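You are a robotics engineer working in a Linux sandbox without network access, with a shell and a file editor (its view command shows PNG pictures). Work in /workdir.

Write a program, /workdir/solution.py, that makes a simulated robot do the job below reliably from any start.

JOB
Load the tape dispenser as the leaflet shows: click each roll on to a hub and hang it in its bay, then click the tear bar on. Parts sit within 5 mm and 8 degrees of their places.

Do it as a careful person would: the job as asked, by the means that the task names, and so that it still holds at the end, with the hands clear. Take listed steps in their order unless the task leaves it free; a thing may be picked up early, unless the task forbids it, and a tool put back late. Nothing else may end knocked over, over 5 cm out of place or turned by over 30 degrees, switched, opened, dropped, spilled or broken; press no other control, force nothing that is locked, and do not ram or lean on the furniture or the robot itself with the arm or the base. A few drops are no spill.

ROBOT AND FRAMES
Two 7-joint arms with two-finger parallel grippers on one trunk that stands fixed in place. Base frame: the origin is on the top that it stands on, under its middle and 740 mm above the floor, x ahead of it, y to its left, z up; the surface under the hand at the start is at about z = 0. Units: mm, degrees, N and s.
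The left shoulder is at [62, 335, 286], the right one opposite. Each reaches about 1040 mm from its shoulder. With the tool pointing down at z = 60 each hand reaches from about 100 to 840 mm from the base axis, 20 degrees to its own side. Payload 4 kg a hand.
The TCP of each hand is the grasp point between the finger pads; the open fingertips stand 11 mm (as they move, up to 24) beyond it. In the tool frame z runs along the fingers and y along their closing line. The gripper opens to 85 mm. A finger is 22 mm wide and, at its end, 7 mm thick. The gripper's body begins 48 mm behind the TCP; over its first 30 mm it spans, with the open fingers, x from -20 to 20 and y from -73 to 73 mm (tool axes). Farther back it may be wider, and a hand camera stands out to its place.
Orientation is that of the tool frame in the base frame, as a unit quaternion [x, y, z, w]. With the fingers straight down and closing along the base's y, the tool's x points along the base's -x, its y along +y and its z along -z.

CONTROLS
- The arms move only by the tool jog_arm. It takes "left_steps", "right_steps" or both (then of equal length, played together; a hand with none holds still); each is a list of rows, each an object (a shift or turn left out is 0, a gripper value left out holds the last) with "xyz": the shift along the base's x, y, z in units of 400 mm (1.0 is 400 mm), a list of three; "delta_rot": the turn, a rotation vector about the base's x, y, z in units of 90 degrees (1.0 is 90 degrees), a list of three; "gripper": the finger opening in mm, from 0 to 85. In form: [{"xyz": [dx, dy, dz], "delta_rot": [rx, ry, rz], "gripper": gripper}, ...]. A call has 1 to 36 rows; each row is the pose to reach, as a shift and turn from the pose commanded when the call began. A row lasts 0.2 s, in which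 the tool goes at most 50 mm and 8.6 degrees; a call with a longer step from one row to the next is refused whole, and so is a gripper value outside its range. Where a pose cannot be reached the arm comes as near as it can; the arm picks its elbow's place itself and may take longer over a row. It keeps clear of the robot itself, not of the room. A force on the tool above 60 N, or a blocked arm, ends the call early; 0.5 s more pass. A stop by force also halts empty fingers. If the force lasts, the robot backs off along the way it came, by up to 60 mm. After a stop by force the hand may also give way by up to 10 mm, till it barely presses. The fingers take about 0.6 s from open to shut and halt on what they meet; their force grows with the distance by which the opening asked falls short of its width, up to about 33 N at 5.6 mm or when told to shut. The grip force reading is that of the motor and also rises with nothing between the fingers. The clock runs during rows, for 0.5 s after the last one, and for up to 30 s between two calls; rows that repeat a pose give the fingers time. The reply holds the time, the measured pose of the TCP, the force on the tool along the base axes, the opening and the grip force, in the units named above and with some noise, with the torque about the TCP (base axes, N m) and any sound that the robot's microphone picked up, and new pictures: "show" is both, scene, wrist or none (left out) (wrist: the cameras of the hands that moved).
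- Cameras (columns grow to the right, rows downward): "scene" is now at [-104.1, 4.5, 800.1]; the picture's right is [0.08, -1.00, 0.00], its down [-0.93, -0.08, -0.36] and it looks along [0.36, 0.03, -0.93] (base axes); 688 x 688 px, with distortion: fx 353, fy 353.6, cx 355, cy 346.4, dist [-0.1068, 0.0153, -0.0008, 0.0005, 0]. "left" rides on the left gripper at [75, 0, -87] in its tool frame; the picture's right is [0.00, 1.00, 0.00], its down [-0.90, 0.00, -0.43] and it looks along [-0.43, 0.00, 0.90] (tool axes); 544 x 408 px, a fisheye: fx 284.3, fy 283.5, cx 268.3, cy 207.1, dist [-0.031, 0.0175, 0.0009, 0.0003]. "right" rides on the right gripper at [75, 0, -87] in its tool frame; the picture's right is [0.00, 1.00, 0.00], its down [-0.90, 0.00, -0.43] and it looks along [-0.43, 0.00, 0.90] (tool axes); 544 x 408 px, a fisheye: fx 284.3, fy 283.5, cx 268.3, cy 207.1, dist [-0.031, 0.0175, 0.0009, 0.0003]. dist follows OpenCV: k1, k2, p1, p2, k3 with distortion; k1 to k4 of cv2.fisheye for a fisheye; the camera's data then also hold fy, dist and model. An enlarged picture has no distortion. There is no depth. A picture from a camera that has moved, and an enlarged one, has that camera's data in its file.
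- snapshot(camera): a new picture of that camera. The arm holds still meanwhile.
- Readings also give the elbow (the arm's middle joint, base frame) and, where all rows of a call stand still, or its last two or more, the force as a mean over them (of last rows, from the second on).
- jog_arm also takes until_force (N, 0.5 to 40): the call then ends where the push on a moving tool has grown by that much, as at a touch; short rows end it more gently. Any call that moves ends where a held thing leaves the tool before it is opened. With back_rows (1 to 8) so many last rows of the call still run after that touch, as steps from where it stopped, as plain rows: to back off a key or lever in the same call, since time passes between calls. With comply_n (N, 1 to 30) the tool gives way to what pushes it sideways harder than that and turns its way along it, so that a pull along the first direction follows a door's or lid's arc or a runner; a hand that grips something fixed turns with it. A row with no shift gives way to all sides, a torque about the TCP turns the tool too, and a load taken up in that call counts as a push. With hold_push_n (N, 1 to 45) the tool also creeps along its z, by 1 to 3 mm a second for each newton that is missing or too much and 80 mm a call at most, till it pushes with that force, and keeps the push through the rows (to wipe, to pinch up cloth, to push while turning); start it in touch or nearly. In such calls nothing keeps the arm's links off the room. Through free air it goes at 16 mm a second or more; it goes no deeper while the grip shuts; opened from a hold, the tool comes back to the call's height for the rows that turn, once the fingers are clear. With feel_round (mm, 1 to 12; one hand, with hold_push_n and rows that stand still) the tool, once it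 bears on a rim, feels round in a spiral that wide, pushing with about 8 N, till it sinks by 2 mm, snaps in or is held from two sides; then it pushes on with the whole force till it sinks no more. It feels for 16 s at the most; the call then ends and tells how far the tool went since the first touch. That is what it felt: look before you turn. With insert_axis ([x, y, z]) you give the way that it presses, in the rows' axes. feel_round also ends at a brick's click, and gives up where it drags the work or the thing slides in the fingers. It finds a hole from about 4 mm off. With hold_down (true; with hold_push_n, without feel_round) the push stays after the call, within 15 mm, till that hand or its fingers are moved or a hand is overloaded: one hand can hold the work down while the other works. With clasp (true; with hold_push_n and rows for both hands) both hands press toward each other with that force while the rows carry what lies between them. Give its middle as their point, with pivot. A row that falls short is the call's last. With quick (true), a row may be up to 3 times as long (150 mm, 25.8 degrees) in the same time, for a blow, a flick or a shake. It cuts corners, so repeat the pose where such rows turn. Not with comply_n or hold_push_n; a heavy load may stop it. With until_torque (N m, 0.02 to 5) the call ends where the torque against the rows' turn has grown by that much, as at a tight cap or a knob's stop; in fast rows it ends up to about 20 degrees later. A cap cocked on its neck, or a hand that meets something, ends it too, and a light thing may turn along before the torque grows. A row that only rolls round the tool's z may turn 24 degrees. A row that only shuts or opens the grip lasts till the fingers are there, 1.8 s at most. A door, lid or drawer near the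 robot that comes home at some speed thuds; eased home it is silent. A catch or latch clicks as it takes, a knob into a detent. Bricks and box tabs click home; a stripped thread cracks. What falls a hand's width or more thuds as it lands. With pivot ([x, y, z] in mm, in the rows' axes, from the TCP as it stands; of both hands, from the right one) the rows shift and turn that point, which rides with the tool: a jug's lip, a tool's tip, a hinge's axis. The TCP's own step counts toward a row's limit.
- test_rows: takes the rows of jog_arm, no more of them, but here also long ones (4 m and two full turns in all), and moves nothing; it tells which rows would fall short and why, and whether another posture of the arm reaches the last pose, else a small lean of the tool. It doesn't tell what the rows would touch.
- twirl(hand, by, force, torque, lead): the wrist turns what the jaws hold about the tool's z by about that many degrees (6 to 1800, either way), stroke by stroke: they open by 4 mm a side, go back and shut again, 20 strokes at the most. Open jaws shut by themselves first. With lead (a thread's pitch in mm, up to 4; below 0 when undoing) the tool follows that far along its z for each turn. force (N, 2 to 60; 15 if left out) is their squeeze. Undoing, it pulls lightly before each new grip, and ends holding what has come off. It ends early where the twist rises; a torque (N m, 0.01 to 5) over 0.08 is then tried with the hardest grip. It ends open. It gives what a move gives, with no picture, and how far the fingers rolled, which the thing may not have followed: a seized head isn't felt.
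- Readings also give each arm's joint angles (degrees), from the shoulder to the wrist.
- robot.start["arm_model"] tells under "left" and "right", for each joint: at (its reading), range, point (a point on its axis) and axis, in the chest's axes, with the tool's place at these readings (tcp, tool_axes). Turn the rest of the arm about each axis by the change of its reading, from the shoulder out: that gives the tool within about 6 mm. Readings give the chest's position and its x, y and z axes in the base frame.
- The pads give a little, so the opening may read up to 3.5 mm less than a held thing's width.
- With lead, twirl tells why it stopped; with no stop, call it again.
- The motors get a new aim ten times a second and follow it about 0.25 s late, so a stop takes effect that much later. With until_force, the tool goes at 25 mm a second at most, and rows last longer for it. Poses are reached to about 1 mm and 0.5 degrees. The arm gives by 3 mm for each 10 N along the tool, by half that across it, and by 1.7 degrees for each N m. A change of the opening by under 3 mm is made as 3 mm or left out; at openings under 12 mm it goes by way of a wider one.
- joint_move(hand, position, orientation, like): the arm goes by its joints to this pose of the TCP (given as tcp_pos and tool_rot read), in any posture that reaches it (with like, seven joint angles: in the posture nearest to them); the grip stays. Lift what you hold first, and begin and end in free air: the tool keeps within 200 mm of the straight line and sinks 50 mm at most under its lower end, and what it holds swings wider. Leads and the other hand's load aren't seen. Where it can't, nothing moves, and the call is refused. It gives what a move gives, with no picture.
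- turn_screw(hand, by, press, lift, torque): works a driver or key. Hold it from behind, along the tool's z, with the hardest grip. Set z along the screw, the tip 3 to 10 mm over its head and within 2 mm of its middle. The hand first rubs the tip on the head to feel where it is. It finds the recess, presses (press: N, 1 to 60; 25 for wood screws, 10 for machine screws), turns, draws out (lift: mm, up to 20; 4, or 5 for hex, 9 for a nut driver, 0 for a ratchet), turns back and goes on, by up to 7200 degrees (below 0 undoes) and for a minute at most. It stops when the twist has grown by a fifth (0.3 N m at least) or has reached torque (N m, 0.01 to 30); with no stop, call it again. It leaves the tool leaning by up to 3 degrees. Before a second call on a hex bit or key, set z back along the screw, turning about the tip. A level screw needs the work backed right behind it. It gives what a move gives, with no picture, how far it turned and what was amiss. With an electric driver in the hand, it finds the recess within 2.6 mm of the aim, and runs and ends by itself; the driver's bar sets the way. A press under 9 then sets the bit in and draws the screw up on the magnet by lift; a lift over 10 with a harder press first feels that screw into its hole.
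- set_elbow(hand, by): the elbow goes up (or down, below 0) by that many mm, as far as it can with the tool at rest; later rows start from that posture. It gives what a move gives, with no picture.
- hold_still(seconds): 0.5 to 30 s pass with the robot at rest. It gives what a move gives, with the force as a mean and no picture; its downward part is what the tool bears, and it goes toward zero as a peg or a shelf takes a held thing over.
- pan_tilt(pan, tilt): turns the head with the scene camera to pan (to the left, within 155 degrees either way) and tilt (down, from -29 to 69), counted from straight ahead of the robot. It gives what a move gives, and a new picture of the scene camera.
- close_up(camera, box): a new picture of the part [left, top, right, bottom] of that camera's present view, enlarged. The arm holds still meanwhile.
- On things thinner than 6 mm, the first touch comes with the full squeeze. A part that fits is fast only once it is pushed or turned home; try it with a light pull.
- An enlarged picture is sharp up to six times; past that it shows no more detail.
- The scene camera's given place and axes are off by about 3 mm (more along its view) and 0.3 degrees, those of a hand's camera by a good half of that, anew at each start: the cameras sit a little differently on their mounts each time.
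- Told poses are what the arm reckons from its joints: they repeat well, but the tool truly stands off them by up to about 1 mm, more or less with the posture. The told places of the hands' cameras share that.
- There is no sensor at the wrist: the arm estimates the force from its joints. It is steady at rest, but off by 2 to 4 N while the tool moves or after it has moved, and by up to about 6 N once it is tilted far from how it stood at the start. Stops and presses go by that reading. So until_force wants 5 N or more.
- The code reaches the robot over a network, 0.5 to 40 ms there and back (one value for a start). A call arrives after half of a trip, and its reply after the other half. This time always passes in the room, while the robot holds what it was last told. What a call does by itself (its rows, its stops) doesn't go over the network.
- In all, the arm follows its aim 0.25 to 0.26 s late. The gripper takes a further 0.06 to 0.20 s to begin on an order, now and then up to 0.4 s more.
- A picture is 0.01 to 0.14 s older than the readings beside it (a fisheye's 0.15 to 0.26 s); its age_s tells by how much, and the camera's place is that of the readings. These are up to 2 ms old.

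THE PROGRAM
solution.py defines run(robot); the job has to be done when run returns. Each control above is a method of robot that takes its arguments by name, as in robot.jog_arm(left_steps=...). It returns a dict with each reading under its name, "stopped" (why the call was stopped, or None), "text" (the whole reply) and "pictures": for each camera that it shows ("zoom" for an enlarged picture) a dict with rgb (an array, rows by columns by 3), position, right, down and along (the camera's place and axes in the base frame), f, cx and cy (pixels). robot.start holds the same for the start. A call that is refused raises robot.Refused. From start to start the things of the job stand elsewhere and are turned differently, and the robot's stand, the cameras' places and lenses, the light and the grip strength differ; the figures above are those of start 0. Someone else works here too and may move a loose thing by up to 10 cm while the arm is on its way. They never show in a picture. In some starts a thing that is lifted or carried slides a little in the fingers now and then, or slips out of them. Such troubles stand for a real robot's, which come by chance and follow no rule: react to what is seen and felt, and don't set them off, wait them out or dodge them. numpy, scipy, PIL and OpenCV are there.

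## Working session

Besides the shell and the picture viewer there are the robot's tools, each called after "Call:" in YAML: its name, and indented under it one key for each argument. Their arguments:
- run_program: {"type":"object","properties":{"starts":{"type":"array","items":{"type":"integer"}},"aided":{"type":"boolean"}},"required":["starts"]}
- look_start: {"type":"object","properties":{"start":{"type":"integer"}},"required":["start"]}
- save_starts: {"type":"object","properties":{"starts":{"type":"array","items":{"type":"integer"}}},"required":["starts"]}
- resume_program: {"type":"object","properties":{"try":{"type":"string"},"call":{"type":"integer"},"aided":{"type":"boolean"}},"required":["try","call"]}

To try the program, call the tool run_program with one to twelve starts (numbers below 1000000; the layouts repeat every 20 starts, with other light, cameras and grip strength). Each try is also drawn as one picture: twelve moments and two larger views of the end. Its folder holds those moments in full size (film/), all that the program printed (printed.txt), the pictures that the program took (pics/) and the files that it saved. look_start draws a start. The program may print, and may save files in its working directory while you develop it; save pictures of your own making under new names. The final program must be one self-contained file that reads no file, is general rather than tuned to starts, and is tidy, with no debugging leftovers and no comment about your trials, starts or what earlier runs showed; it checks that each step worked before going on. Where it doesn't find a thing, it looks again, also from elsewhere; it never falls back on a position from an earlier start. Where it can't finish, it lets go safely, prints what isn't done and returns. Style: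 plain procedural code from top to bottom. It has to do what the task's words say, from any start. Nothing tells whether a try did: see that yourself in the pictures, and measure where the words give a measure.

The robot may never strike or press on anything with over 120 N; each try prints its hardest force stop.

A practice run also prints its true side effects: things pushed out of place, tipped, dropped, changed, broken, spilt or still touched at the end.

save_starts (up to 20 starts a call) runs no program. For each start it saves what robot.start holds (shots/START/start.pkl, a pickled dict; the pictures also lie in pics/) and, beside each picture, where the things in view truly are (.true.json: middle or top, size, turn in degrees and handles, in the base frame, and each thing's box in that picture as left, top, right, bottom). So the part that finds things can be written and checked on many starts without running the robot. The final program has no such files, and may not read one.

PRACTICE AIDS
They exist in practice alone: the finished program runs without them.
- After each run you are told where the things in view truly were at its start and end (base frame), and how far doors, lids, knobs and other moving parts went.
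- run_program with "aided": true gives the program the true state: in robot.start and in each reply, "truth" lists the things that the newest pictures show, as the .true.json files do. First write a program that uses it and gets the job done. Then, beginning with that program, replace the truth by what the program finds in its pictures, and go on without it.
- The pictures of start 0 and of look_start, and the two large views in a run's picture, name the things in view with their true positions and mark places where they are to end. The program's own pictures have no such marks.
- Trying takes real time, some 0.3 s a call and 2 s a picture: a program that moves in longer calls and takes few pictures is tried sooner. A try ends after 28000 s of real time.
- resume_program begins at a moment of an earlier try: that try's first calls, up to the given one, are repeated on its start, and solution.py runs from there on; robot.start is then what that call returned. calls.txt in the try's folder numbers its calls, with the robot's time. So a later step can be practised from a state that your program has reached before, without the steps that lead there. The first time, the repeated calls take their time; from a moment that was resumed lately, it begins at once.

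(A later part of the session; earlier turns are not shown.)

Call:
run_program:
  starts: [4]

```text
start 4: the program ran to its end; ended at 361 s after 255 calls; force stops 0; side effects: tape yellow is still touched; picture: runs/014_start4/film.png
truly, at the start (base frame, mm): tape dispenser middle [317.0, 12.0, 27.0], turned -95.0 degrees; tape hub middle [248.0, 232.0, 19.0], turned -117.0 degrees; tape hub middle [149.0, 246.0, 19.0], turned -103.0 degrees; tape hub middle [405.0, 260.0, 19.0], turned 147.0 degrees; tape hub middle [109.0, 169.0, 19.0], turned 9.0 degrees; tape hub middle [415.0, -138.0, 19.0], turned 178.0 degrees; pink starry tape roll middle [312.0, -174.0, 10.0], turned -80.0 degrees; yellow starry tape roll middle [319.0, 205.0, 10.0], turned -93.0 degrees; green starry tape roll middle [424.0, 27.0, 10.0], turned -31.0 degrees; blue starry tape roll middle [101.0, 16.0, 10.0], turned 179.0 degrees; black starry tape roll middle [288.0, 340.0, 10.0], turned 39.0 degrees; copper tear bar middle [309.0, -232.0, 6.0], turned -180.0 degrees; tape leaflet middle [578.0, 17.0, 133.0], turned -88.0 degrees; letter e block middle [429.0, -352.0, 12.0], turned -92.0 degrees; letter r block middle [367.0, -352.0, 12.0], turned -90.0 degrees; red line lock middle [305.0, -352.0, 10.0], turned -90.0 degrees
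truly, at the end (base frame, mm): tape dispenser middle [317.0, 12.0, 27.0], turned -95.0 degrees; tape hub middle [339.0, 94.0, 45.0], turned 175.0 degrees; tape hub middle [215.0, 88.0, 27.0], turned -163.0 degrees; tape hub middle [405.0, 260.0, 19.0], turned 147.0 degrees; tape hub middle [109.0, 169.0, 19.0], turned 9.0 degrees; tape hub middle [415.0, -138.0, 19.0], turned 178.0 degrees; pink starry tape roll middle [339.0, 93.0, 45.0], turned 175.0 degrees; yellow starry tape roll middle [238.0, 76.0, 97.0], turned -105.0 degrees; green starry tape roll middle [424.0, 27.0, 10.0], turned -31.0 degrees; blue starry tape roll middle [101.0, 16.0, 10.0], turned 179.0 degrees; black starry tape roll middle [288.0, 340.0, 10.0], turned 39.0 degrees; copper tear bar middle [309.0, -232.0, 6.0], turned -180.0 degrees; hub holder middle [215.0, 20.0, 8.0], turned -90.0 degrees; tape leaflet middle [578.0, 17.0, 133.0], turned -88.0 degrees; red tape gun middle [259.0, 551.0, 29.0], turned 10.0 degrees; brown carton right top flap middle [320.0, 752.0, 4.0], turned to -0.0 degrees (shut 90.0, open 0.0)
truly, parts that move: brown carton right top flap turns from 90 (shut) to 0 (open) degrees: -0 at the start, -0 to -0 on the way, -0 at the end; brown carton back wall turns from 90 (shut) to 0 (open) degrees: 178 at the start, 178 to 178 on the way, 178 at the end; brown carton back top flap turns from 90 (shut) to 0 (open) degrees: 0 at the start, 0 to 0 on the way, 0 at the end
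Looking again, as the yellow is not where it was.
Looking again, as the hub doesn't stand in the holder.
Looking again, as the hub doesn't stand in the holder.
Looking again, as the hub doesn't stand in the holder.
Looking again, as the hub doesn't stand in the holder.
Looking again, as the hub doesn't stand in the holder.
Not done: yellow, green, blue, black, bar
```

```bash
cd /workdir && wc -l src/*.py && cat src/a_head.py src/b_vision.py
```

```text
  228 src/a_head.py
  136 src/b_vision.py
  354 src/c_robot.py
  276 src/d_survey.py
  346 src/e_steps.py
   27 src/z_debug.py
 1367 total
"""Loads the tape dispenser as its leaflet shows.

For each roll in turn: a hub is stood in the hub holder, the roll is clicked on to it, and the two
are taken with a slanted hand and hung in their bay. Then the tear bar is clicked on to its pins.

Lengths are in mm and angles in degrees. A pose is a pair (place, turn) in the base frame.
"""
import cv2
import numpy as np
from scipy.spatial import ConvexHull
from scipy.spatial.transform import Rotation as Rot

# The leaflet's order, from left to right as seen from the tear bar's side, and each roll's radius.
ROLLS = {"pink": 24.5, "yellow": 23.5, "green": 25.0, "blue": 24.0, "black": 24.5}

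# Hubs and rolls have their origin in their middle and z along the axle, the flange toward -z.
HUB_PROFILE = [(2.7, -18.5), (3.5, -17.7), (3.5, -10.5), (18, -10.5), (18, -8.5), (14.6, -8.5),
               (14.6, 7.5), (12.8, 10.5), (3.5, 10.5), (3.5, 17.7), (2.7, 18.5)]
HUB_HALF, ROLL_HALF, BORE, CORE = 10.5, 9.5, 15.0, 16.2
ROLL_SEAT = 1.0  # how far a clicked roll's middle lies along the axle from its hub's

# The holder and the dispenser have their origin on the table under their middle and x along them.
# The dispenser's x runs from the first bay to the last, and the rail for the bar lies toward -y.
HOLDER_TOP, HOLES = 16.0, (-136, -68, 0, 68, 136)
BAYS, SLOT_Y, AXLE_Z, CHEEK_TOP = (-84, -42, 0, 42, 84), 14.6, 44.8, 54.0
PIN_X, PIN_Y, PIN_TOP, RAIL_TOP = 90.0, -39.3, 43.0, 34.0
BAR_HALF = np.array([107.8, 6.92, 5.7])

HANDS = ("left", "right")
CAMERA_PLACE = np.array([75.0, 0.0, -87.0])
CAMERA_TURN = Rot.from_euler("YZ", [-25.5, 90], degrees=True)
REST_ANGLES = {"left": [-55, 5, 0, 90, 0, 85, 60], "right": [-10, 5, 0, 90, 0, 85, 60]}

UP = np.array([0.0, 0.0, 1.0])
ACROSS = np.array([0.0, 1.0, 0.0])
LEVEL = Rot.identity()
DOWN = Rot.from_quat([0, 1, 0, 0])
YAWS = range(0, 360, 15)

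state = {}


# ---------------------------------------------------------------- geometry

def unit(vector):
    return np.asarray(vector, float) / np.linalg.norm(vector)


def about(axis, angle):
    return Rot.from_rotvec(unit(axis) * angle, degrees=True)


def swing(old, new):
    """The shortest turn that takes one direction to another."""
    axis = np.cross(old, new)
    if np.linalg.norm(axis) < 1e-9:
        axis = np.cross(old, [0.6, 0.8, 0.1])
    return about(axis, angle_between(old, new))


def angle_between(a, b):
    return float(np.degrees(np.arccos(np.clip(unit(a) @ unit(b), -1, 1))))


def carry(pose, points):
    """Points of a thing's own frame in the frame that its pose is given in."""
    return pose[0] + pose[1].apply(points)


def chain(first, second):
    return carry(first, second[0]), first[1] * second[1]


def inverse(pose):
    return -pose[1].inv().apply(pose[0]), pose[1].inv()


def raised(pose, height):
    return pose[0] + UP * height, pose[1]


def axle(pose):
    return pose[1].apply(UP)


def solid(corners):
    """A convex solid: its corners and the planes of its faces."""
    corners = np.array(corners, float)
    return corners, np.unique(ConvexHull(corners).equations.round(6), axis=0)


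def block(xs, ys, zs):
    return solid([[x, y, z] for x in xs for y in ys for z in zs])


def drum(*rims):
    """A convex solid of revolution through the rims (radius, z)."""
    return solid(np.vstack([ring(radius, z, 24)[:, :3] for radius, z in rims]))


def ring(radius, z, count, sign=0, centre=(0, 0)):
    """Edge points of a level circle: place, direction and sign (1 where it is brighter outside)."""
    t = np.arange(count) * 2 * np.pi / count
    c, s = np.cos(t), np.sin(t)
    return np.c_[centre[0] + radius * c, centre[1] + radius * s, z + 0 * t, -s, c, 0 * t, sign + 0 * t]


def line(start, end, count, sign=0):
    """Edge points of a straight edge; the sign is 1 where it is brighter to the right of it."""
    start, end = np.array(start, float), np.array(end, float)
    t = (np.arange(count)[:, None] + 0.5) / count
    return np.c_[start + t * (end - start), np.tile(unit(end - start), (count, 1)), np.full(count, sign)]


def frame(xs, ys, z, counts, sign=0):
    """Edge points of a level rectangle; the sign is 1 where it is brighter outside."""
    corners = [[xs[0], ys[0], z], [xs[1], ys[0], z], [xs[1], ys[1], z], [xs[0], ys[1], z]]
    return np.vstack([line(corners[i], corners[(i + 1) % 4], counts[i % 2], sign) for i in range(4)])


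def hidden(points, eye, solids):
    """Which points a solid hides from the eye."""
    covered = np.zeros(len(points), bool)
    for _, faces in solids:
        start = points @ faces[:, :3].T + faces[:, 3] + 0.15
        slope = (eye - points) @ faces[:, :3].T
        crossing = -start / np.where(abs(slope) < 1e-9, 1e-9, slope)
        enter = np.where(slope < 0, crossing, 0).max(1)
        leave = np.where(slope >= 0, crossing, 1).min(1)
        covered |= np.maximum(enter, 0) < np.minimum(leave, 1)
    return covered


# ---------------------------------------------------------------- shapes of the things

def hub_shape(shift=0.0):
    profile = [(radius, z + shift) for radius, z in HUB_PROFILE]
    solids = [drum(*profile[:3]), drum(*profile[3:5]), drum(*profile[5:8]), drum(*profile[8:])]
    rims = [ring(radius, z, 60 if radius > 10 else 18) for radius, z in profile[:1] + profile[2:-2] + profile[-1:]]
    walls = [(*low, high[1]) for low, high in zip(profile, profile[1:]) if low[0] == high[0]]
    return dict(edges=np.vstack(rims), walls=walls, solids=solids)


def roll_shape(radius):
    rims = []
    for side in (-1, 1):
        z = side * ROLL_HALF
        rims += [ring(radius - 0.08, z, 80), ring(CORE, z, 40, -side), ring(BORE, z, 40, side)]
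    return dict(edges=np.vstack(rims), walls=[(radius, -ROLL_HALF, ROLL_HALF)],
                solids=[drum((radius, -ROLL_HALF), (radius, ROLL_HALF))])


def loaded_shape(radius):
    hub, roll = hub_shape(-ROLL_SEAT), roll_shape(radius)
    edges = np.vstack([hub["edges"], roll["edges"]])
    return dict(edges=edges, walls=hub["walls"] + roll["walls"], solids=hub["solids"] + roll["solids"])


def bar_shape():
    x, y, z = BAR_HALF
    edges = [frame((-x, x), (-y, y), side * z, (60, 8)) for side in (-1, 1)]
    edges += [ring(3.57, side * z, 24, side, (end, 0)) for side in (-1, 1) for end in (-PIN_X, PIN_X)]
    return dict(edges=np.vstack(edges), walls=[], solids=[block((-x, x), (-y, y), (-z, z))])


def holder_shape():
    edges = [ring(4.0, HOLDER_TOP, 28, 1, (x, 0)) for x in HOLES]
    edges.append(frame((-160, 160), (-28, 28), HOLDER_TOP - 0.3, (50, 10)))
    return dict(edges=np.vstack(edges), walls=[], solids=[block((-160, 160), (-28, 28), (0, HOLDER_TOP - 0.3))])


def dispenser_shape():
    solids = [block((-114, 114), (-50.6, 50.6), (0, 14.5)), block((-108, 108), (-46, -32.8), (14.5, RAIL_TOP))]
    edges = [frame((-114, 114), (-50.6, 50.6), 14.5, (45, 20)), frame((-108, 108), (-46, -32.8), RAIL_TOP, (40, 5))]
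    edges += [ring(1.8, PIN_TOP, 12, 0, (x, PIN_Y)) for x in (-PIN_X, PIN_X)]
    for bay in BAYS:
        for xs in ((bay - 17, bay - 12), (bay + 12, bay + 17)):
            solids.append(solid([[x, SLOT_Y + side * y, z] for x in xs for side in (-1, 1)
                                 for y, z in ((13, CHEEK_TOP), (24, 16))]))
            for side in (-1, 1):
                edges.append(frame(xs, sorted(SLOT_Y + side * np.array([7.3, 13])), CHEEK_TOP, (3, 3)))
                edges += [line([x, SLOT_Y + side * 13, CHEEK_TOP], [x, SLOT_Y + side * 21.5, 29], 4) for x in xs]
    return dict(edges=np.vstack(edges), walls=[], solids=solids)


def pads_shape():
    """The edges of the fully open finger pads that a hand's own camera sees, in the tool frame."""
    edges = []
    for s in (-1, 1):
        inner, outer, face = s * 44.37, s * 49.46, s * 42.6
        edges += [line([10.55, inner, -25.9], [10.55, inner, 4.2], 20, s),
                  line([10.55, outer, -25.9], [10.55, outer, -2.8], 20, -s),
                  line([10.55, inner, -25.9], [10.55, outer, -25.9], 10, -s),
                  line([9.95, inner, 9.18], [9.95, outer, 9.18], 8),
                  line([-11, face, -18], [-11, face, 6], 14, -s),
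                  line([-7, face, 11.3], [7, face, 11.3], 10, -s)]
    return dict(edges=np.vstack(edges), walls=[], solids=[])


def fingertip(opening):
    """How far the fingertips stand beyond the TCP."""
    return float(np.sqrt(57.5 ** 2 - (opening / 2 - 5.7) ** 2) - 33.0)


def gripper_boxes(opening):
    """The fingers (the first four) and the rest of a hand, as ranges along the tool's axes."""
    half, tip = opening / 2, fingertip(opening)
    finger = [((-11, 11), (half, half + 7.5), (tip - 37.5, tip)), ((-8, 8), (half + 7, half + 13.5), (tip - 40, tip - 6))]
    links = [((-14, 14), (half + 1, half + 21), (tip - 56, tip - 36)),
             ((-20, 20), (8, half + 12), (tip - 90, tip - 52)),
             ((-14, 14), (half + 15, half + 31), (tip - 75, tip - 49)),
             ((-14, 14), (30, 71), (-98, -58))]
    sides = [(xs, (s * ys[0], s * ys[1]), zs) for xs, ys, zs in finger + links for s in (-1, 1)]
    return sides + [((-20, 20), (-35, 35), (-92, -48)), ((-38, 38), (-38, 38), (-165, -90)),
                    ((-58, -35), (-22, 22), (-128, -86)), ((68, 100), (-14, 14), (-116, -80)),
                    ((35, 80), (-48, 48), (-165, -125))]


SHAPES = {"hub": hub_shape(), "bar": bar_shape(), "holder": holder_shape(), "dispenser": dispenser_shape(),
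          "pads": pads_shape(),
          **{colour: roll_shape(radius) for colour, radius in ROLLS.items()},
          **{colour + " loaded": loaded_shape(radius) for colour, radius in ROLLS.items()}}


def corners_of(kind):
    return np.vstack([corners for corners, _ in SHAPES[kind]["solids"]])


# ---------------------------------------------------------------- fitting shapes to pictures

def project(cam, points):
    """Pixels of base-frame points."""
    d = np.asarray(points, float) - cam["position"]
    depth = np.maximum(d @ cam["along"], 1e-3)
    x, y = d @ cam["right"] / depth, d @ cam["down"] / depth
    if cam.get("model") == "fisheye":
        k, r = cam["dist"], np.maximum(np.hypot(x, y), 1e-9)
        t = np.arctan(r)
        scale = t * (1 + k[0] * t ** 2 + k[1] * t ** 4 + k[2] * t ** 6 + k[3] * t ** 8) / r
        x, y = x * scale, y * scale
    elif cam.get("model") == "radial":
        k, r2 = cam["dist"], x * x + y * y
        scale = np.where(r2 < 3.0, 1 + k[0] * r2 + k[1] * r2 ** 2 + k[4] * r2 ** 3, 10.0)
        x, y = (x * scale + 2 * k[2] * x * y + k[3] * (r2 + 2 * x * x),
                y * scale + k[2] * (r2 + 2 * y * y) + 2 * k[3] * x * y)
    return np.stack([cam["cx"] + cam["f"] * x, cam["cy"] + cam.get("fy", cam["f"]) * y], -1)


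def in_picture(cam, pixels):
    return ((pixels > 3) & (pixels < np.array(cam["rgb"].shape[1::-1]) - 4)).all(-1)


def sample(image, pixels):
    """The image's values at a two-dimensional array of pixel places."""
    places = np.clip(pixels, -9, 9999).astype(np.float32)
    return cv2.remap(image, places, None, cv2.INTER_LINEAR, borderMode=cv2.BORDER_REPLICATE)


def smooth(cam):
    if "smooth" not in cam:
        cam["smooth"] = cv2.GaussianBlur(cam["rgb"].astype(np.float32), (0, 0), 0.9)
    return cam["smooth"]


def blocked(cam, points, others):
    """Which points are hidden from a camera by other things, given as pairs (solids, pose)."""
    covered = np.zeros(len(points), bool)
    for solids, pose in others:
        back = inverse(pose)
        covered |= hidden(carry(back, points), carry(back, cam["position"]), solids)
    return covered


def visible_edges(cam, kind, pose, others=()):
    """A thing's visible edge points, with their pixels, their normals in the picture and their signs."""
    shape, eye = SHAPES[kind], carry(inverse(pose), cam["position"])
    edges = [shape["edges"]]
    for radius, low, high in shape["walls"]:
        if np.hypot(*eye[:2]) > radius + 5:
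            for side in (-1, 1):
                a = np.arctan2(eye[1], eye[0]) + side * np.arccos(radius / np.hypot(*eye[:2]))
                x, y = radius * np.cos(a), radius * np.sin(a)
                edges.append(line([x, y, low], [x, y, high], int(1 + (high - low) * np.hypot(*unit(eye)[:2]) / 1.6)))
    edges = np.vstack(edges)
    edges = edges[~hidden(edges[:, :3], eye, shape["solids"])]
    points = carry(pose, edges[:, :3])
    pixels = project(cam, points)
    ways = project(cam, points + 0.2 * pose[1].apply(edges[:, 3:6])) - pixels
    normals = ways[:, ::-1] * [-1, 1] / np.maximum(np.linalg.norm(ways, axis=1), 1e-9)[:, None]
    seen = in_picture(cam, pixels) & ~blocked(cam, points, list(others) + cam.get("own", []))
    return points[seen], pixels[seen], normals[seen], edges[seen, 6]


def edge_strength(change, signs):
    """How much a change of colour counts as an edge of the expected sign."""
    size = np.linalg.norm(change, axis=-1)
    return np.where(signs * change.sum(-1) < -0.5 * size, 0.1 * size, size)


def best_shift(cam, kind, pose, reach, others=(), across=UP):
    """The pose, shifted by up to reach square to a direction, that lies best on the picture's edges,
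    and how strong these edges are."""
    points, pixels, normals, signs = visible_edges(cam, kind, pose, others)
    if len(points) < 12:
        return pose, 0.0
    axes = swing(UP, across).as_matrix().T[:2]
    motion = np.stack([project(cam, points + axis) - pixels for axis in axes])
    scale = np.linalg.norm(motion, axis=2).mean()
    step = max(1.0, reach * scale / 16)
    count = int(reach * scale / step + 1)
    grid = np.arange(-count, count + 1) * step / scale
    shifts = np.stack(np.meshgrid(grid, grid), -1).reshape(-1, 2)
    at = pixels + np.tensordot(shifts, motion, 1)
    image = cv2.GaussianBlur(smooth(cam), (0, 0), 0.6 * step)
    change = sample(image, at + step * normals) - sample(image, at - step * normals)
    scores = np.sqrt(np.minimum(edge_strength(change, signs), 70)).mean(1)
    return (pose[0] + shifts[scores.argmax()] @ axes, pose[1]), scores.max()


def edge_gaps(cam, kind, pose, reach, others):
    """For each visible edge point: the gap to the picture's edge, how it changes with the pose,
    how clear that edge is, and the gap that still counts as a match."""
    points, pixels, normals, signs = visible_edges(cam, kind, pose, others)
    if len(points) < 12:
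        return np.zeros(0), np.zeros((0, 6)), np.zeros(0), np.zeros(0)
    motion = np.stack([((project(cam, points + 0.1 * axis) - pixels) * normals).sum(1) * 10 for axis in np.eye(3)], 1)
    scale = np.median(np.linalg.norm(motion, axis=1))
    span = int(max(3, reach * scale + 1))
    steps = np.arange(-span - 1, span + 2)
    colours = sample(smooth(cam), pixels[:, None] + steps[:, None] * normals[:, None])
    strength = edge_strength(colours[:, 2:] - colours[:, :-2], signs[:, None])
    mid, before, after = strength[:, 1:-1], strength[:, :-2], strength[:, 2:]
    peaks = np.where((mid >= before) & (mid > after), mid, 0)
    k = (np.sqrt(peaks) * np.exp(-0.7 * (steps[2:-2] / span) ** 2)).argmax(1)
    i = np.arange(len(k))
    bend = np.maximum(2 * mid[i, k] - before[i, k] - after[i, k], 1e-6)
    gaps = steps[2:-2][k] + np.clip(0.5 * (after[i, k] - before[i, k]) / bend, -0.5, 0.5)
    return (gaps / scale, np.c_[motion, np.cross(points - pose[0], motion)] / scale,
            np.clip((peaks[i, k] - 4) / 10, 0, 1), np.full(len(k), max(0.3, 0.8 / scale)))


def fit_pose(cams, kind, pose, slack, others=(), axes=LEVEL, reaches=(2.5, 1.8, 1.2, 0.8, 0.5)):
    """Moves a pose till the thing's edges lie on those of the pictures.

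    slack tells how far it may well be off: three shifts and three turns along the given axes.
    Gives the pose and the share of the thing's visible edges that were matched."""
    spread = np.kron(np.eye(2), axes.as_matrix()) * np.r_[slack[:3], np.radians(slack[3:])]
    moved, share = np.zeros(6), 0.0
    for reach in reaches:
        found = [edge_gaps(cam, kind, pose, reach, others) for cam in cams]
        gaps, slopes, clear, limits = (np.concatenate(part) for part in zip(*found))
        if len(gaps) == 0:
            return pose, 0.0
        slopes, step = slopes @ spread, np.zeros(6)
        for width in (2, 1, 1, 0.5, 0.5, 0.25, 0.25):
            weights = 2 * clear / (1 + ((gaps - slopes @ step) / np.maximum(width * reach, 0.6 * limits)) ** 2) ** 2
            step = np.linalg.solve(slopes.T @ (slopes * weights[:, None]) + np.eye(6), slopes.T @ (weights * gaps) - moved)
        moved += step
        change = spread @ step
        pose = pose[0] + change[:3], Rot.from_rotvec(change[3:]) * pose[1]
        share = float(np.mean((abs(gaps - slopes @ step) < limits) & (clear > 0.25)))
    return pose, share
```

```bash
cd /workdir && cat src/c_robot.py
```

```text
# ---------------------------------------------------------------- the robot's controls

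class Setback(Exception):
    """A step did not work; the job goes on from a fresh look at the table."""


def command(control, **arguments):
    """Runs a control that moves or waits, keeps its readings and sees that a held thing is still there."""
    reply = state["reading"] = getattr(state["robot"], control)(**arguments)
    trace(control, arguments)  #D
    state["snapped"] |= "snap" in reply["text"]
    held = state["held"]
    if held and opening_of(held["hand"]) < held["width"] - 6:
        state["held"] = None
        raise Setback(f"the {held['kind']} slipped out of the fingers")
    return reply


def tool_pose(hand):
    reading = state["reading"]
    return np.array(reading[hand + "_tcp_pos"], float), Rot.from_quat(reading[hand + "_tool_rot"])


def joint_angles(hand):
    return np.array(state["reading"][hand + "_joint angles"], float)


def opening_of(hand):
    return state["reading"][hand + "_grip_width"]


def jog(hand, pose, pace=30.0, rest=0, **options):
    """Moves the tool straight to a pose, by at most pace mm a row, then keeps still for some rows."""
    place, turn = tool_pose(hand)
    shift, spin = pose[0] - place, (pose[1] * turn.inv()).as_rotvec(degrees=True)
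    count = int(np.clip(max(np.linalg.norm(shift) / pace, np.linalg.norm(spin) / 6) + 1, 1, 36 - rest))
    shares = [(i + 1) / count for i in range(count)] + [1.0] * rest
    rows = [{"xyz": list(shift * s / 400), "delta_rot": list(spin * s / 90)} for s in shares]
    return command("jog_arm", **{hand + "_steps": rows}, **options)


def settle(hand, pose, within=0.5):
    """Brings the tool as near to a pose as the joints allow."""
    for _ in range(3):
        jog(hand, pose, rest=2)
        place, turn = tool_pose(hand)
        if np.linalg.norm((place - pose[0])[:2]) < within and np.degrees((turn * pose[1].inv()).magnitude()) < within:
            break
    if np.linalg.norm(place - pose[0]) > 3:
        raise Setback(f"the {hand} hand fell short of its aim")


def set_fingers(hand, opening):
    command("jog_arm", **{hand + "_steps": [{"gripper": float(opening)}]})


def view(camera, picture):
    """A picture; one from a hand gets the camera's calibrated place and what the hand itself hides."""
    if camera == "scene":
        return dict(picture, name=camera)
    axes = Rot.from_matrix(np.array([picture["right"], picture["down"], picture["along"]]).T)
    tool = tool_pose(camera)[0], axes * CAMERA_TURN.inv()
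    own = [block(*ranges) for ranges in gripper_boxes(opening_of(camera))[:13]]
    return dict(picture, name=camera, position=carry(tool, state["camera place"][camera]), tool=tool, own=[(own, tool)])


def snapshot(camera):
    return keep(view(camera, state["robot"].snapshot(camera=camera)["pictures"][camera]))  #D
    return view(camera, state["robot"].snapshot(camera=camera)["pictures"][camera])


def close_up(camera, place, half):
    """An enlarged picture of what lies within half mm of a place."""
    cam = state["robot"].start["pictures"][camera]
    if camera != "scene":
        tool = tool_pose(camera)
        right, down, along = (tool[1] * CAMERA_TURN).as_matrix().T
        cam = dict(cam, position=carry(tool, state["camera place"][camera]), right=right, down=down, along=along)
    size = np.array(cam["rgb"].shape[1::-1]) - 1.0
    reach = np.clip(cam["f"] * np.arctan2(half, np.linalg.norm(place - cam["position"])), size[0] / 14, size[1] / 2)
    middle = np.clip(project(cam, place), reach, size - reach)
    reply = state["robot"].close_up(camera=camera, box=[*map(float, middle - reach), *map(float, middle + reach)])
    return keep(view(camera, reply["pictures"]["zoom"]))  #D
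    return view(camera, reply["pictures"]["zoom"])


def calibrate_camera(hand):
    """Finds where a hand's camera truly sits, from how it sees the open finger pads."""
    cam = dict(close_up(hand, carry(tool_pose(hand), [0, 0, -8]), 62), own=[])
    tool = cam["tool"]
    pose, _ = best_shift(cam, "pads", tool, 6, across=tool[0] - cam["position"])
    pose, share = fit_pose([cam], "pads", pose, (3, 3, 3, 0.1, 0.1, 0.1))
    note("calibrate", hand, carry(inverse(pose), cam["position"]), share)  #D
    if share > 0.6:
        state["camera place"][hand] = carry(inverse(pose), cam["position"])
    return share > 0.6


# ---------------------------------------------------------------- arm postures and free space

CELL, MAP_LOW, MAP_SIZE = 2.0, np.array([-200.0, -800.0]), (550, 900)
MARGINS = (0, 2, 4, 6, 8, 12, 16, 22, 30, 44, 56, 70)


def arm_points(hand, angles):
    """For rows of joint angles: a point on each joint's axis, these axes, the TCP and the tool's axes."""
    model, reading = state["robot"].start["arm_model"][hand], state["reading"]
    turn = np.tile(np.array(reading["chest axes"], float).T, (len(angles), 1, 1))
    shift = np.tile(np.array(reading["chest position"], float), (len(angles), 1))
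    points, axes = [], []
    for i, (point, axis) in enumerate(zip(np.array(model["point"]), np.array(model["axis"]))):
        points.append(turn @ point + shift)
        axes.append(turn @ axis)
        turn = turn @ Rot.from_rotvec(np.outer(angles[:, i] - model["at"][i], unit(axis)), degrees=True).as_matrix()
        shift = points[-1] - turn @ point
    return np.stack(points, 1), np.stack(axes, 1), turn @ model["tcp"] + shift, turn @ np.array(model["tool_axes"]).T


def solve_angles(hand, places, turns, angles, rounds):
    """Joint angles near the given ones that reach the poses, and which of them do."""
    angles = np.array(angles, float)
    for _ in range(rounds):
        points, axes, tcp, tool = arm_points(hand, angles)
        spin = Rot.from_matrix(turns @ tool.transpose(0, 2, 1)).as_rotvec()
        miss = np.c_[(places - tcp) / 300, spin]
        slopes = np.concatenate([np.cross(axes, tcp[:, None] - points) / 300, axes], 2)
        step = slopes @ np.linalg.solve(slopes.transpose(0, 2, 1) @ slopes + 0.002 * np.eye(6), miss[..., None])
        step = np.degrees(step[..., 0])
        angles += step / np.maximum(1, abs(step).max(1, keepdims=True) / 20)
    return (angles + 180) % 360 - 180, np.linalg.norm(miss, axis=1) < 0.005


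def first_guess(hand, places, turns, outward):
    """Rough joint angles for tool poses, with the elbow swung outward by some degrees."""
    side = 1 if hand == "left" else -1
    wrist = places - 309 * turns[:, :, 2] - arm_points(hand, np.zeros((1, 7)))[0][0, 1]
    inward = -side * np.degrees(np.arctan2(wrist[:, 1], wrist[:, 0]))
    angles = np.tile([-outward, 30 + 0.3 * abs(outward), -1.1 * outward, 100, 0.5 * outward, 55, 0], (len(places), 1))
    angles[:, 0] += inward
    _, axes, _, tool = arm_points(hand, angles)
    spin = Rot.from_matrix(turns @ tool.transpose(0, 2, 1)).as_quat()
    angles[:, 6] = np.degrees(2 * np.arctan2((spin[:, :3] * axes[:, 6]).sum(1), spin[:, 3]))
    return angles


def paint(heights, corners, top):
    """Raises the height map to top over the outline of some corners."""
    cells = cv2.convexHull(np.round((corners[:, :2] - MAP_LOW) / CELL)[:, ::-1].astype(np.int32))
    heights[cv2.fillConvexPoly(np.zeros(MAP_SIZE, np.uint8), cells, 1).astype(bool) & (heights < top)] = top


def map_obstacles(leave_out=()):
    """Maps how high everything stands, grown by each of the margins."""
    heights = state["clutter"].copy()
    paint(heights, block((-70, 60), (-32, 32), (0, 1))[0], 100)
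    paint(heights, ring(50, 0, 16)[:, :3], 60)
    paint(heights, block((-150, 22), (-24, 24), (0, 1))[0], 900)
    for hand in HANDS:
        shoulder = arm_points(hand, np.zeros((1, 7)))[0][0, 0]
        paint(heights, ring(52, 0, 16, 0, shoulder)[:, :3], 340)
    for thing in state["things"]:
        if not any(thing is other for other in leave_out):
            for corners, _ in SHAPES[thing["kind"]]["solids"]:
                corners = carry(thing["pose"], corners)
                paint(heights, corners, corners[:, 2].max())
    state["grown"] = []
    for step in range(int(MARGINS[-1] / CELL) + 1):
        if step * CELL in MARGINS:
            state["grown"].append(heights)
        heights = cv2.dilate(heights, cv2.getStructuringElement((cv2.MORPH_CROSS, cv2.MORPH_RECT)[step % 2], (3, 3)))


def clearance(points):
    """How far points are from the mapped obstacles, up to the largest margin."""
    i, j = np.moveaxis(np.clip(np.round((points[..., :2] - MAP_LOW) / CELL), 0, np.array(MAP_SIZE) - 1).astype(int), -1, 0)
    gaps = np.full(points.shape[:-1], float(MARGINS[-1]))
    for margin, heights in zip(MARGINS, state["grown"]):
        gaps = np.minimum(gaps, np.maximum(margin, points[..., 2] - heights[i, j]))
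    return gaps


def fill(boxes, spacing):
    """Points all through some boxes."""
    grids = [np.meshgrid(*[np.linspace(a, b, int(abs(b - a) / spacing) + 2) for a, b in ranges]) for ranges in boxes]
    return np.vstack([np.stack(grid, -1).reshape(-1, 3) for grid in grids])


def placed(points, places, turns):
    """Tool-frame points at each of many tool poses."""
    return places[:, None] + points @ turns.transpose(0, 2, 1)


def arm_line(hand, angles):
    """Points along the middle of an arm, from the shoulder to the fingers."""
    points, _, tcp, _ = arm_points(hand, angles)
    t = np.linspace(0, 1, 8)[:, None]
    bends = [points[:, 1], points[:, 3], points[:, 5], tcp]
    return np.concatenate([a[:, None] + t * (b - a)[:, None] for a, b in zip(bends, bends[1:])], 1)


def other_hand(hand):
    return HANDS[1 - HANDS.index(hand)]


def posture_cost(hand, angles, other_angles):
    """How awkward postures are; infinite where the arm would meet something or a joint's end."""
    limits = np.array(state["robot"].start["arm_model"][hand]["range"])
    spare = np.minimum(angles - limits[:, 0], limits[:, 1] - angles)
    line_points = arm_line(hand, angles)
    other = arm_line(other_hand(hand), np.array([other_angles], float))[0]
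    between = np.linalg.norm(line_points[:, :, None] - other, axis=3).min((1, 2))
    around = clearance(line_points[:, 7:21]).min(1)
    elbow = line_points[:, 7]
    cost = (np.maximum(0, 22 - spare) ** 2).sum(1) / 40 + np.maximum(0, 35 - angles[:, 3]) / 4
    cost += np.maximum(0, abs(elbow[:, 1]) - 500) / 12 + np.maximum(0, 430 - elbow[:, 2]) / 20
    cost += np.maximum(0, 230 - between) / 10 + (70 - around) / 4 + np.maximum(0, -angles[:, 1]) / 10
    return np.where((spare.min(1) > 3) & (between > 130) & (around > 50) & (elbow[:, 2] > 300), cost, np.inf)


def way_is_clear(hand, start, end):
    """Whether the arm and its load stay clear of everything on the way between two postures."""
    angles = start + np.linspace(0, 1, 25)[1:, None] * (end - start)
    _, _, tcp, tool = arm_points(hand, angles)
    body, held = fill(gripper_boxes(opening_of(hand)), 25), state["held"]
    if held and held["hand"] == hand:
        body = np.vstack([body, carry(held["in hand"], corners_of(held["kind"]))])
    gaps = clearance(placed(body, tcp, tool)).min(1)
    needed = np.minimum(22, np.minimum(gaps[0] + 2 * np.arange(24), gaps[-1] + 2 * np.arange(24)[::-1]))
    lines = arm_line(hand, angles)
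    other = arm_line(other_hand(hand), joint_angles(other_hand(hand))[None])[0]
    between = np.linalg.norm(lines[:, :, None] - other, axis=3).min((1, 2))
    wide = abs(lines[:, 7:, 1]).max(1)
    return bool((gaps >= np.maximum(needed, 8)).all() and clearance(lines[:, 7:21]).min() > 50 and between.min() > 125
                and wide.max() < max(560, wide[0], wide[-1]) + 25 and lines[:, :, 0].max() < max(600, tcp[[0, -1], 0].max()))


def travel(hand, pose, angles):
    """Takes the tool through free air to a pose, in the given posture. Gives whether it got there."""
    start, end = joint_angles(hand), np.array(angles, float)
    ways = [[end]]
    ends = arm_points(hand, np.array([start, end]))[2]
    for lift in (60, 130, 220):
        halfway = np.array([(2 * start + end) / 3, (start + 2 * end) / 3])
        _, _, tcp, tool = arm_points(hand, halfway)
        tcp[:, 2] = ends[:, 2].max() + lift
        over, reached = solve_angles(hand, tcp, tool, halfway, 15)
        if reached.all():
            ways.append([*over, end])
    folded = [np.r_[a[0] + a[2], REST_ANGLES[hand][1:6], a[6]] for a in (start, end)]
    for stop in folded:
        stop[0] = np.clip((stop[0] + 180) % 360 - 180, -30, 30)
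    ways += [[folded[0], end], [folded[1], end], [*folded, end]]
    for way in ways:
        if all(way_is_clear(hand, a, b) for a, b in zip([start] + way, way)):
            break
    else:
        note("no clear way", hand, start, end)  #D
        return False
    stops = []
    for a, b in zip([start] + way, way):
        count = int(abs(b - a)[:6].max() / 70) + 1
        stops += [a + (b - a) * (i + 1) / count for i in range(count)]
    _, _, places, turns = arm_points(hand, np.array(stops))
    poses = [(place, Rot.from_matrix(turn)) for place, turn in zip(places[:-1], turns)] + [pose]
    for (place, turn), stop in zip(poses, stops):
        try:
            reply = command("joint_move", hand=hand, position=list(place), orientation=list(turn.as_quat()), like=list(stop))
        except state["robot"].Refused as refusal:
            note("refused", refusal, stop)  #D
            return False
        if reply["stopped"]:
            raise Setback(f"the {hand} hand was stopped on its way: {reply['stopped']}")
    return bool(np.linalg.norm(tool_pose(hand)[0] - pose[0]) < 10)


def park(hand):
    """Folds an arm up, out of the other's way and of the scene camera's view."""
    rest = np.array(REST_ANGLES[hand], float)
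    _, _, places, turns = arm_points(hand, rest[None])
    for lift in (0, 80, 120):
        if np.linalg.norm(tool_pose(hand)[0] - places[0]) < 20:
            return
        if lift:
            jog(hand, raised(tool_pose(hand), lift))
        map_obstacles()
        travel(hand, (places[0], Rot.from_matrix(turns[0])), rest)


def tightness(poses, openings):
    """What it costs to bring a hand to tool poses for lack of room; infinite where it doesn't fit."""
    places, turns = np.array([p[0] for p in poses]), np.array([p[1].as_matrix() for p in poses])
    fingers = np.vstack([fill(gripper_boxes(opening)[:4], 7) for opening in openings])
    gaps = np.sort(clearance(placed(fingers, places, turns)), 1)[:, [0, 10, 40]]
    body_gap = clearance(placed(fill(gripper_boxes(max(openings))[4:], 14), places, turns)).min(1)
    return np.where((gaps[:, 0] > 1.0) & (body_gap > 5), (12 / (gaps + 1)).sum(1) + 150 / (body_gap + 1), np.inf)


def slant_cost(poses):
    """What a slanted tool costs; infinite where it leans too far or its fingers don't close on the level."""
    axes = np.array([pose[1].as_matrix()[2] for pose in poses])
    lean, roll = np.degrees(np.arccos(np.clip(-axes[:, 2], -1, 1))), np.degrees(np.arcsin(np.minimum(abs(axes[:, 1]), 1)))
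    return np.where((lean < 57) & (roll < 13), lean / 12 + roll / 2, np.inf)


def rank_poses(poses, costs, openings, rise, most=200):
    """Ranks tool poses, with their costs for each hand, by how well it can come down on them from rise mm above.

    Gives rows (cost, hand, index of the pose, joint angles above it), the best first."""
    places, turns = np.array([p[0] for p in poses]), np.array([p[1].as_matrix() for p in poses])
    shared = slant_cost(poses)
    level = np.flatnonzero(np.isfinite(shared))
    if len(level):
        shared[level] += tightness([poses[i] for i in level], openings)
    ranked = []
    for hand in costs:
        total = shared + costs[hand]
        chosen = np.argsort(total)[:min(most, np.isfinite(total).sum())]
        if len(chosen) == 0:
            continue
        guess = np.stack([first_guess(hand, places[chosen], turns[chosen], out) for out in (-15, 25, 60)], 1)
        chosen = np.repeat(chosen, 3)
        low, low_reached = solve_angles(hand, places[chosen], turns[chosen], guess.reshape(-1, 7), 22)
        high, high_reached = solve_angles(hand, places[chosen] + UP * rise, turns[chosen], low, 7)
        other = REST_ANGLES[other_hand(hand)]
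        total = total[chosen] + np.maximum(posture_cost(hand, low, other), posture_cost(hand, high, other))
        total += abs(high - joint_angles(hand)).max(1) / 60
        total[~(low_reached & high_reached) | (abs(high - low).max(1) > 45)] = np.inf
        ranked += [(total[i], hand, chosen[i], high[i]) for i in np.flatnonzero(np.isfinite(total))]
    return sorted(ranked, key=lambda row: row[0])


def come_above(poses, costs, openings, rise, leave_out=()):
    """Brings a hand rise mm above the best of some tool poses. Gives the hand and the pose's index."""
    map_obstacles(leave_out)
    ranked = rank_poses(poses, costs, openings, rise)
    note("ranked", len(ranked), [(round(float(c), 1), h, int(i)) for c, h, i, _ in ranked[:3]], ranked[0][3].round() if ranked else "")  #D
    tried = []
    for _, hand, index, angles in ranked:
        if any(hand == h and abs(angles - a).max() < 15 for h, a in tried):
            continue
        tried.append((hand, angles))
        park(other_hand(hand))
        map_obstacles()
        if travel(hand, raised(poses[index], rise), angles):
            drop = list((poses[index][0] - tool_pose(hand)[0]) / 400)
            reply = state["robot"].test_rows(**{hand + "_steps": [{"xyz": drop}]})
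            if not any("fall short" in key for key in reply):
                return hand, index
            note("short", reply["text"])  #D
        if len(tried) > 12:
            break
    raise Setback("no hand can get there")
```

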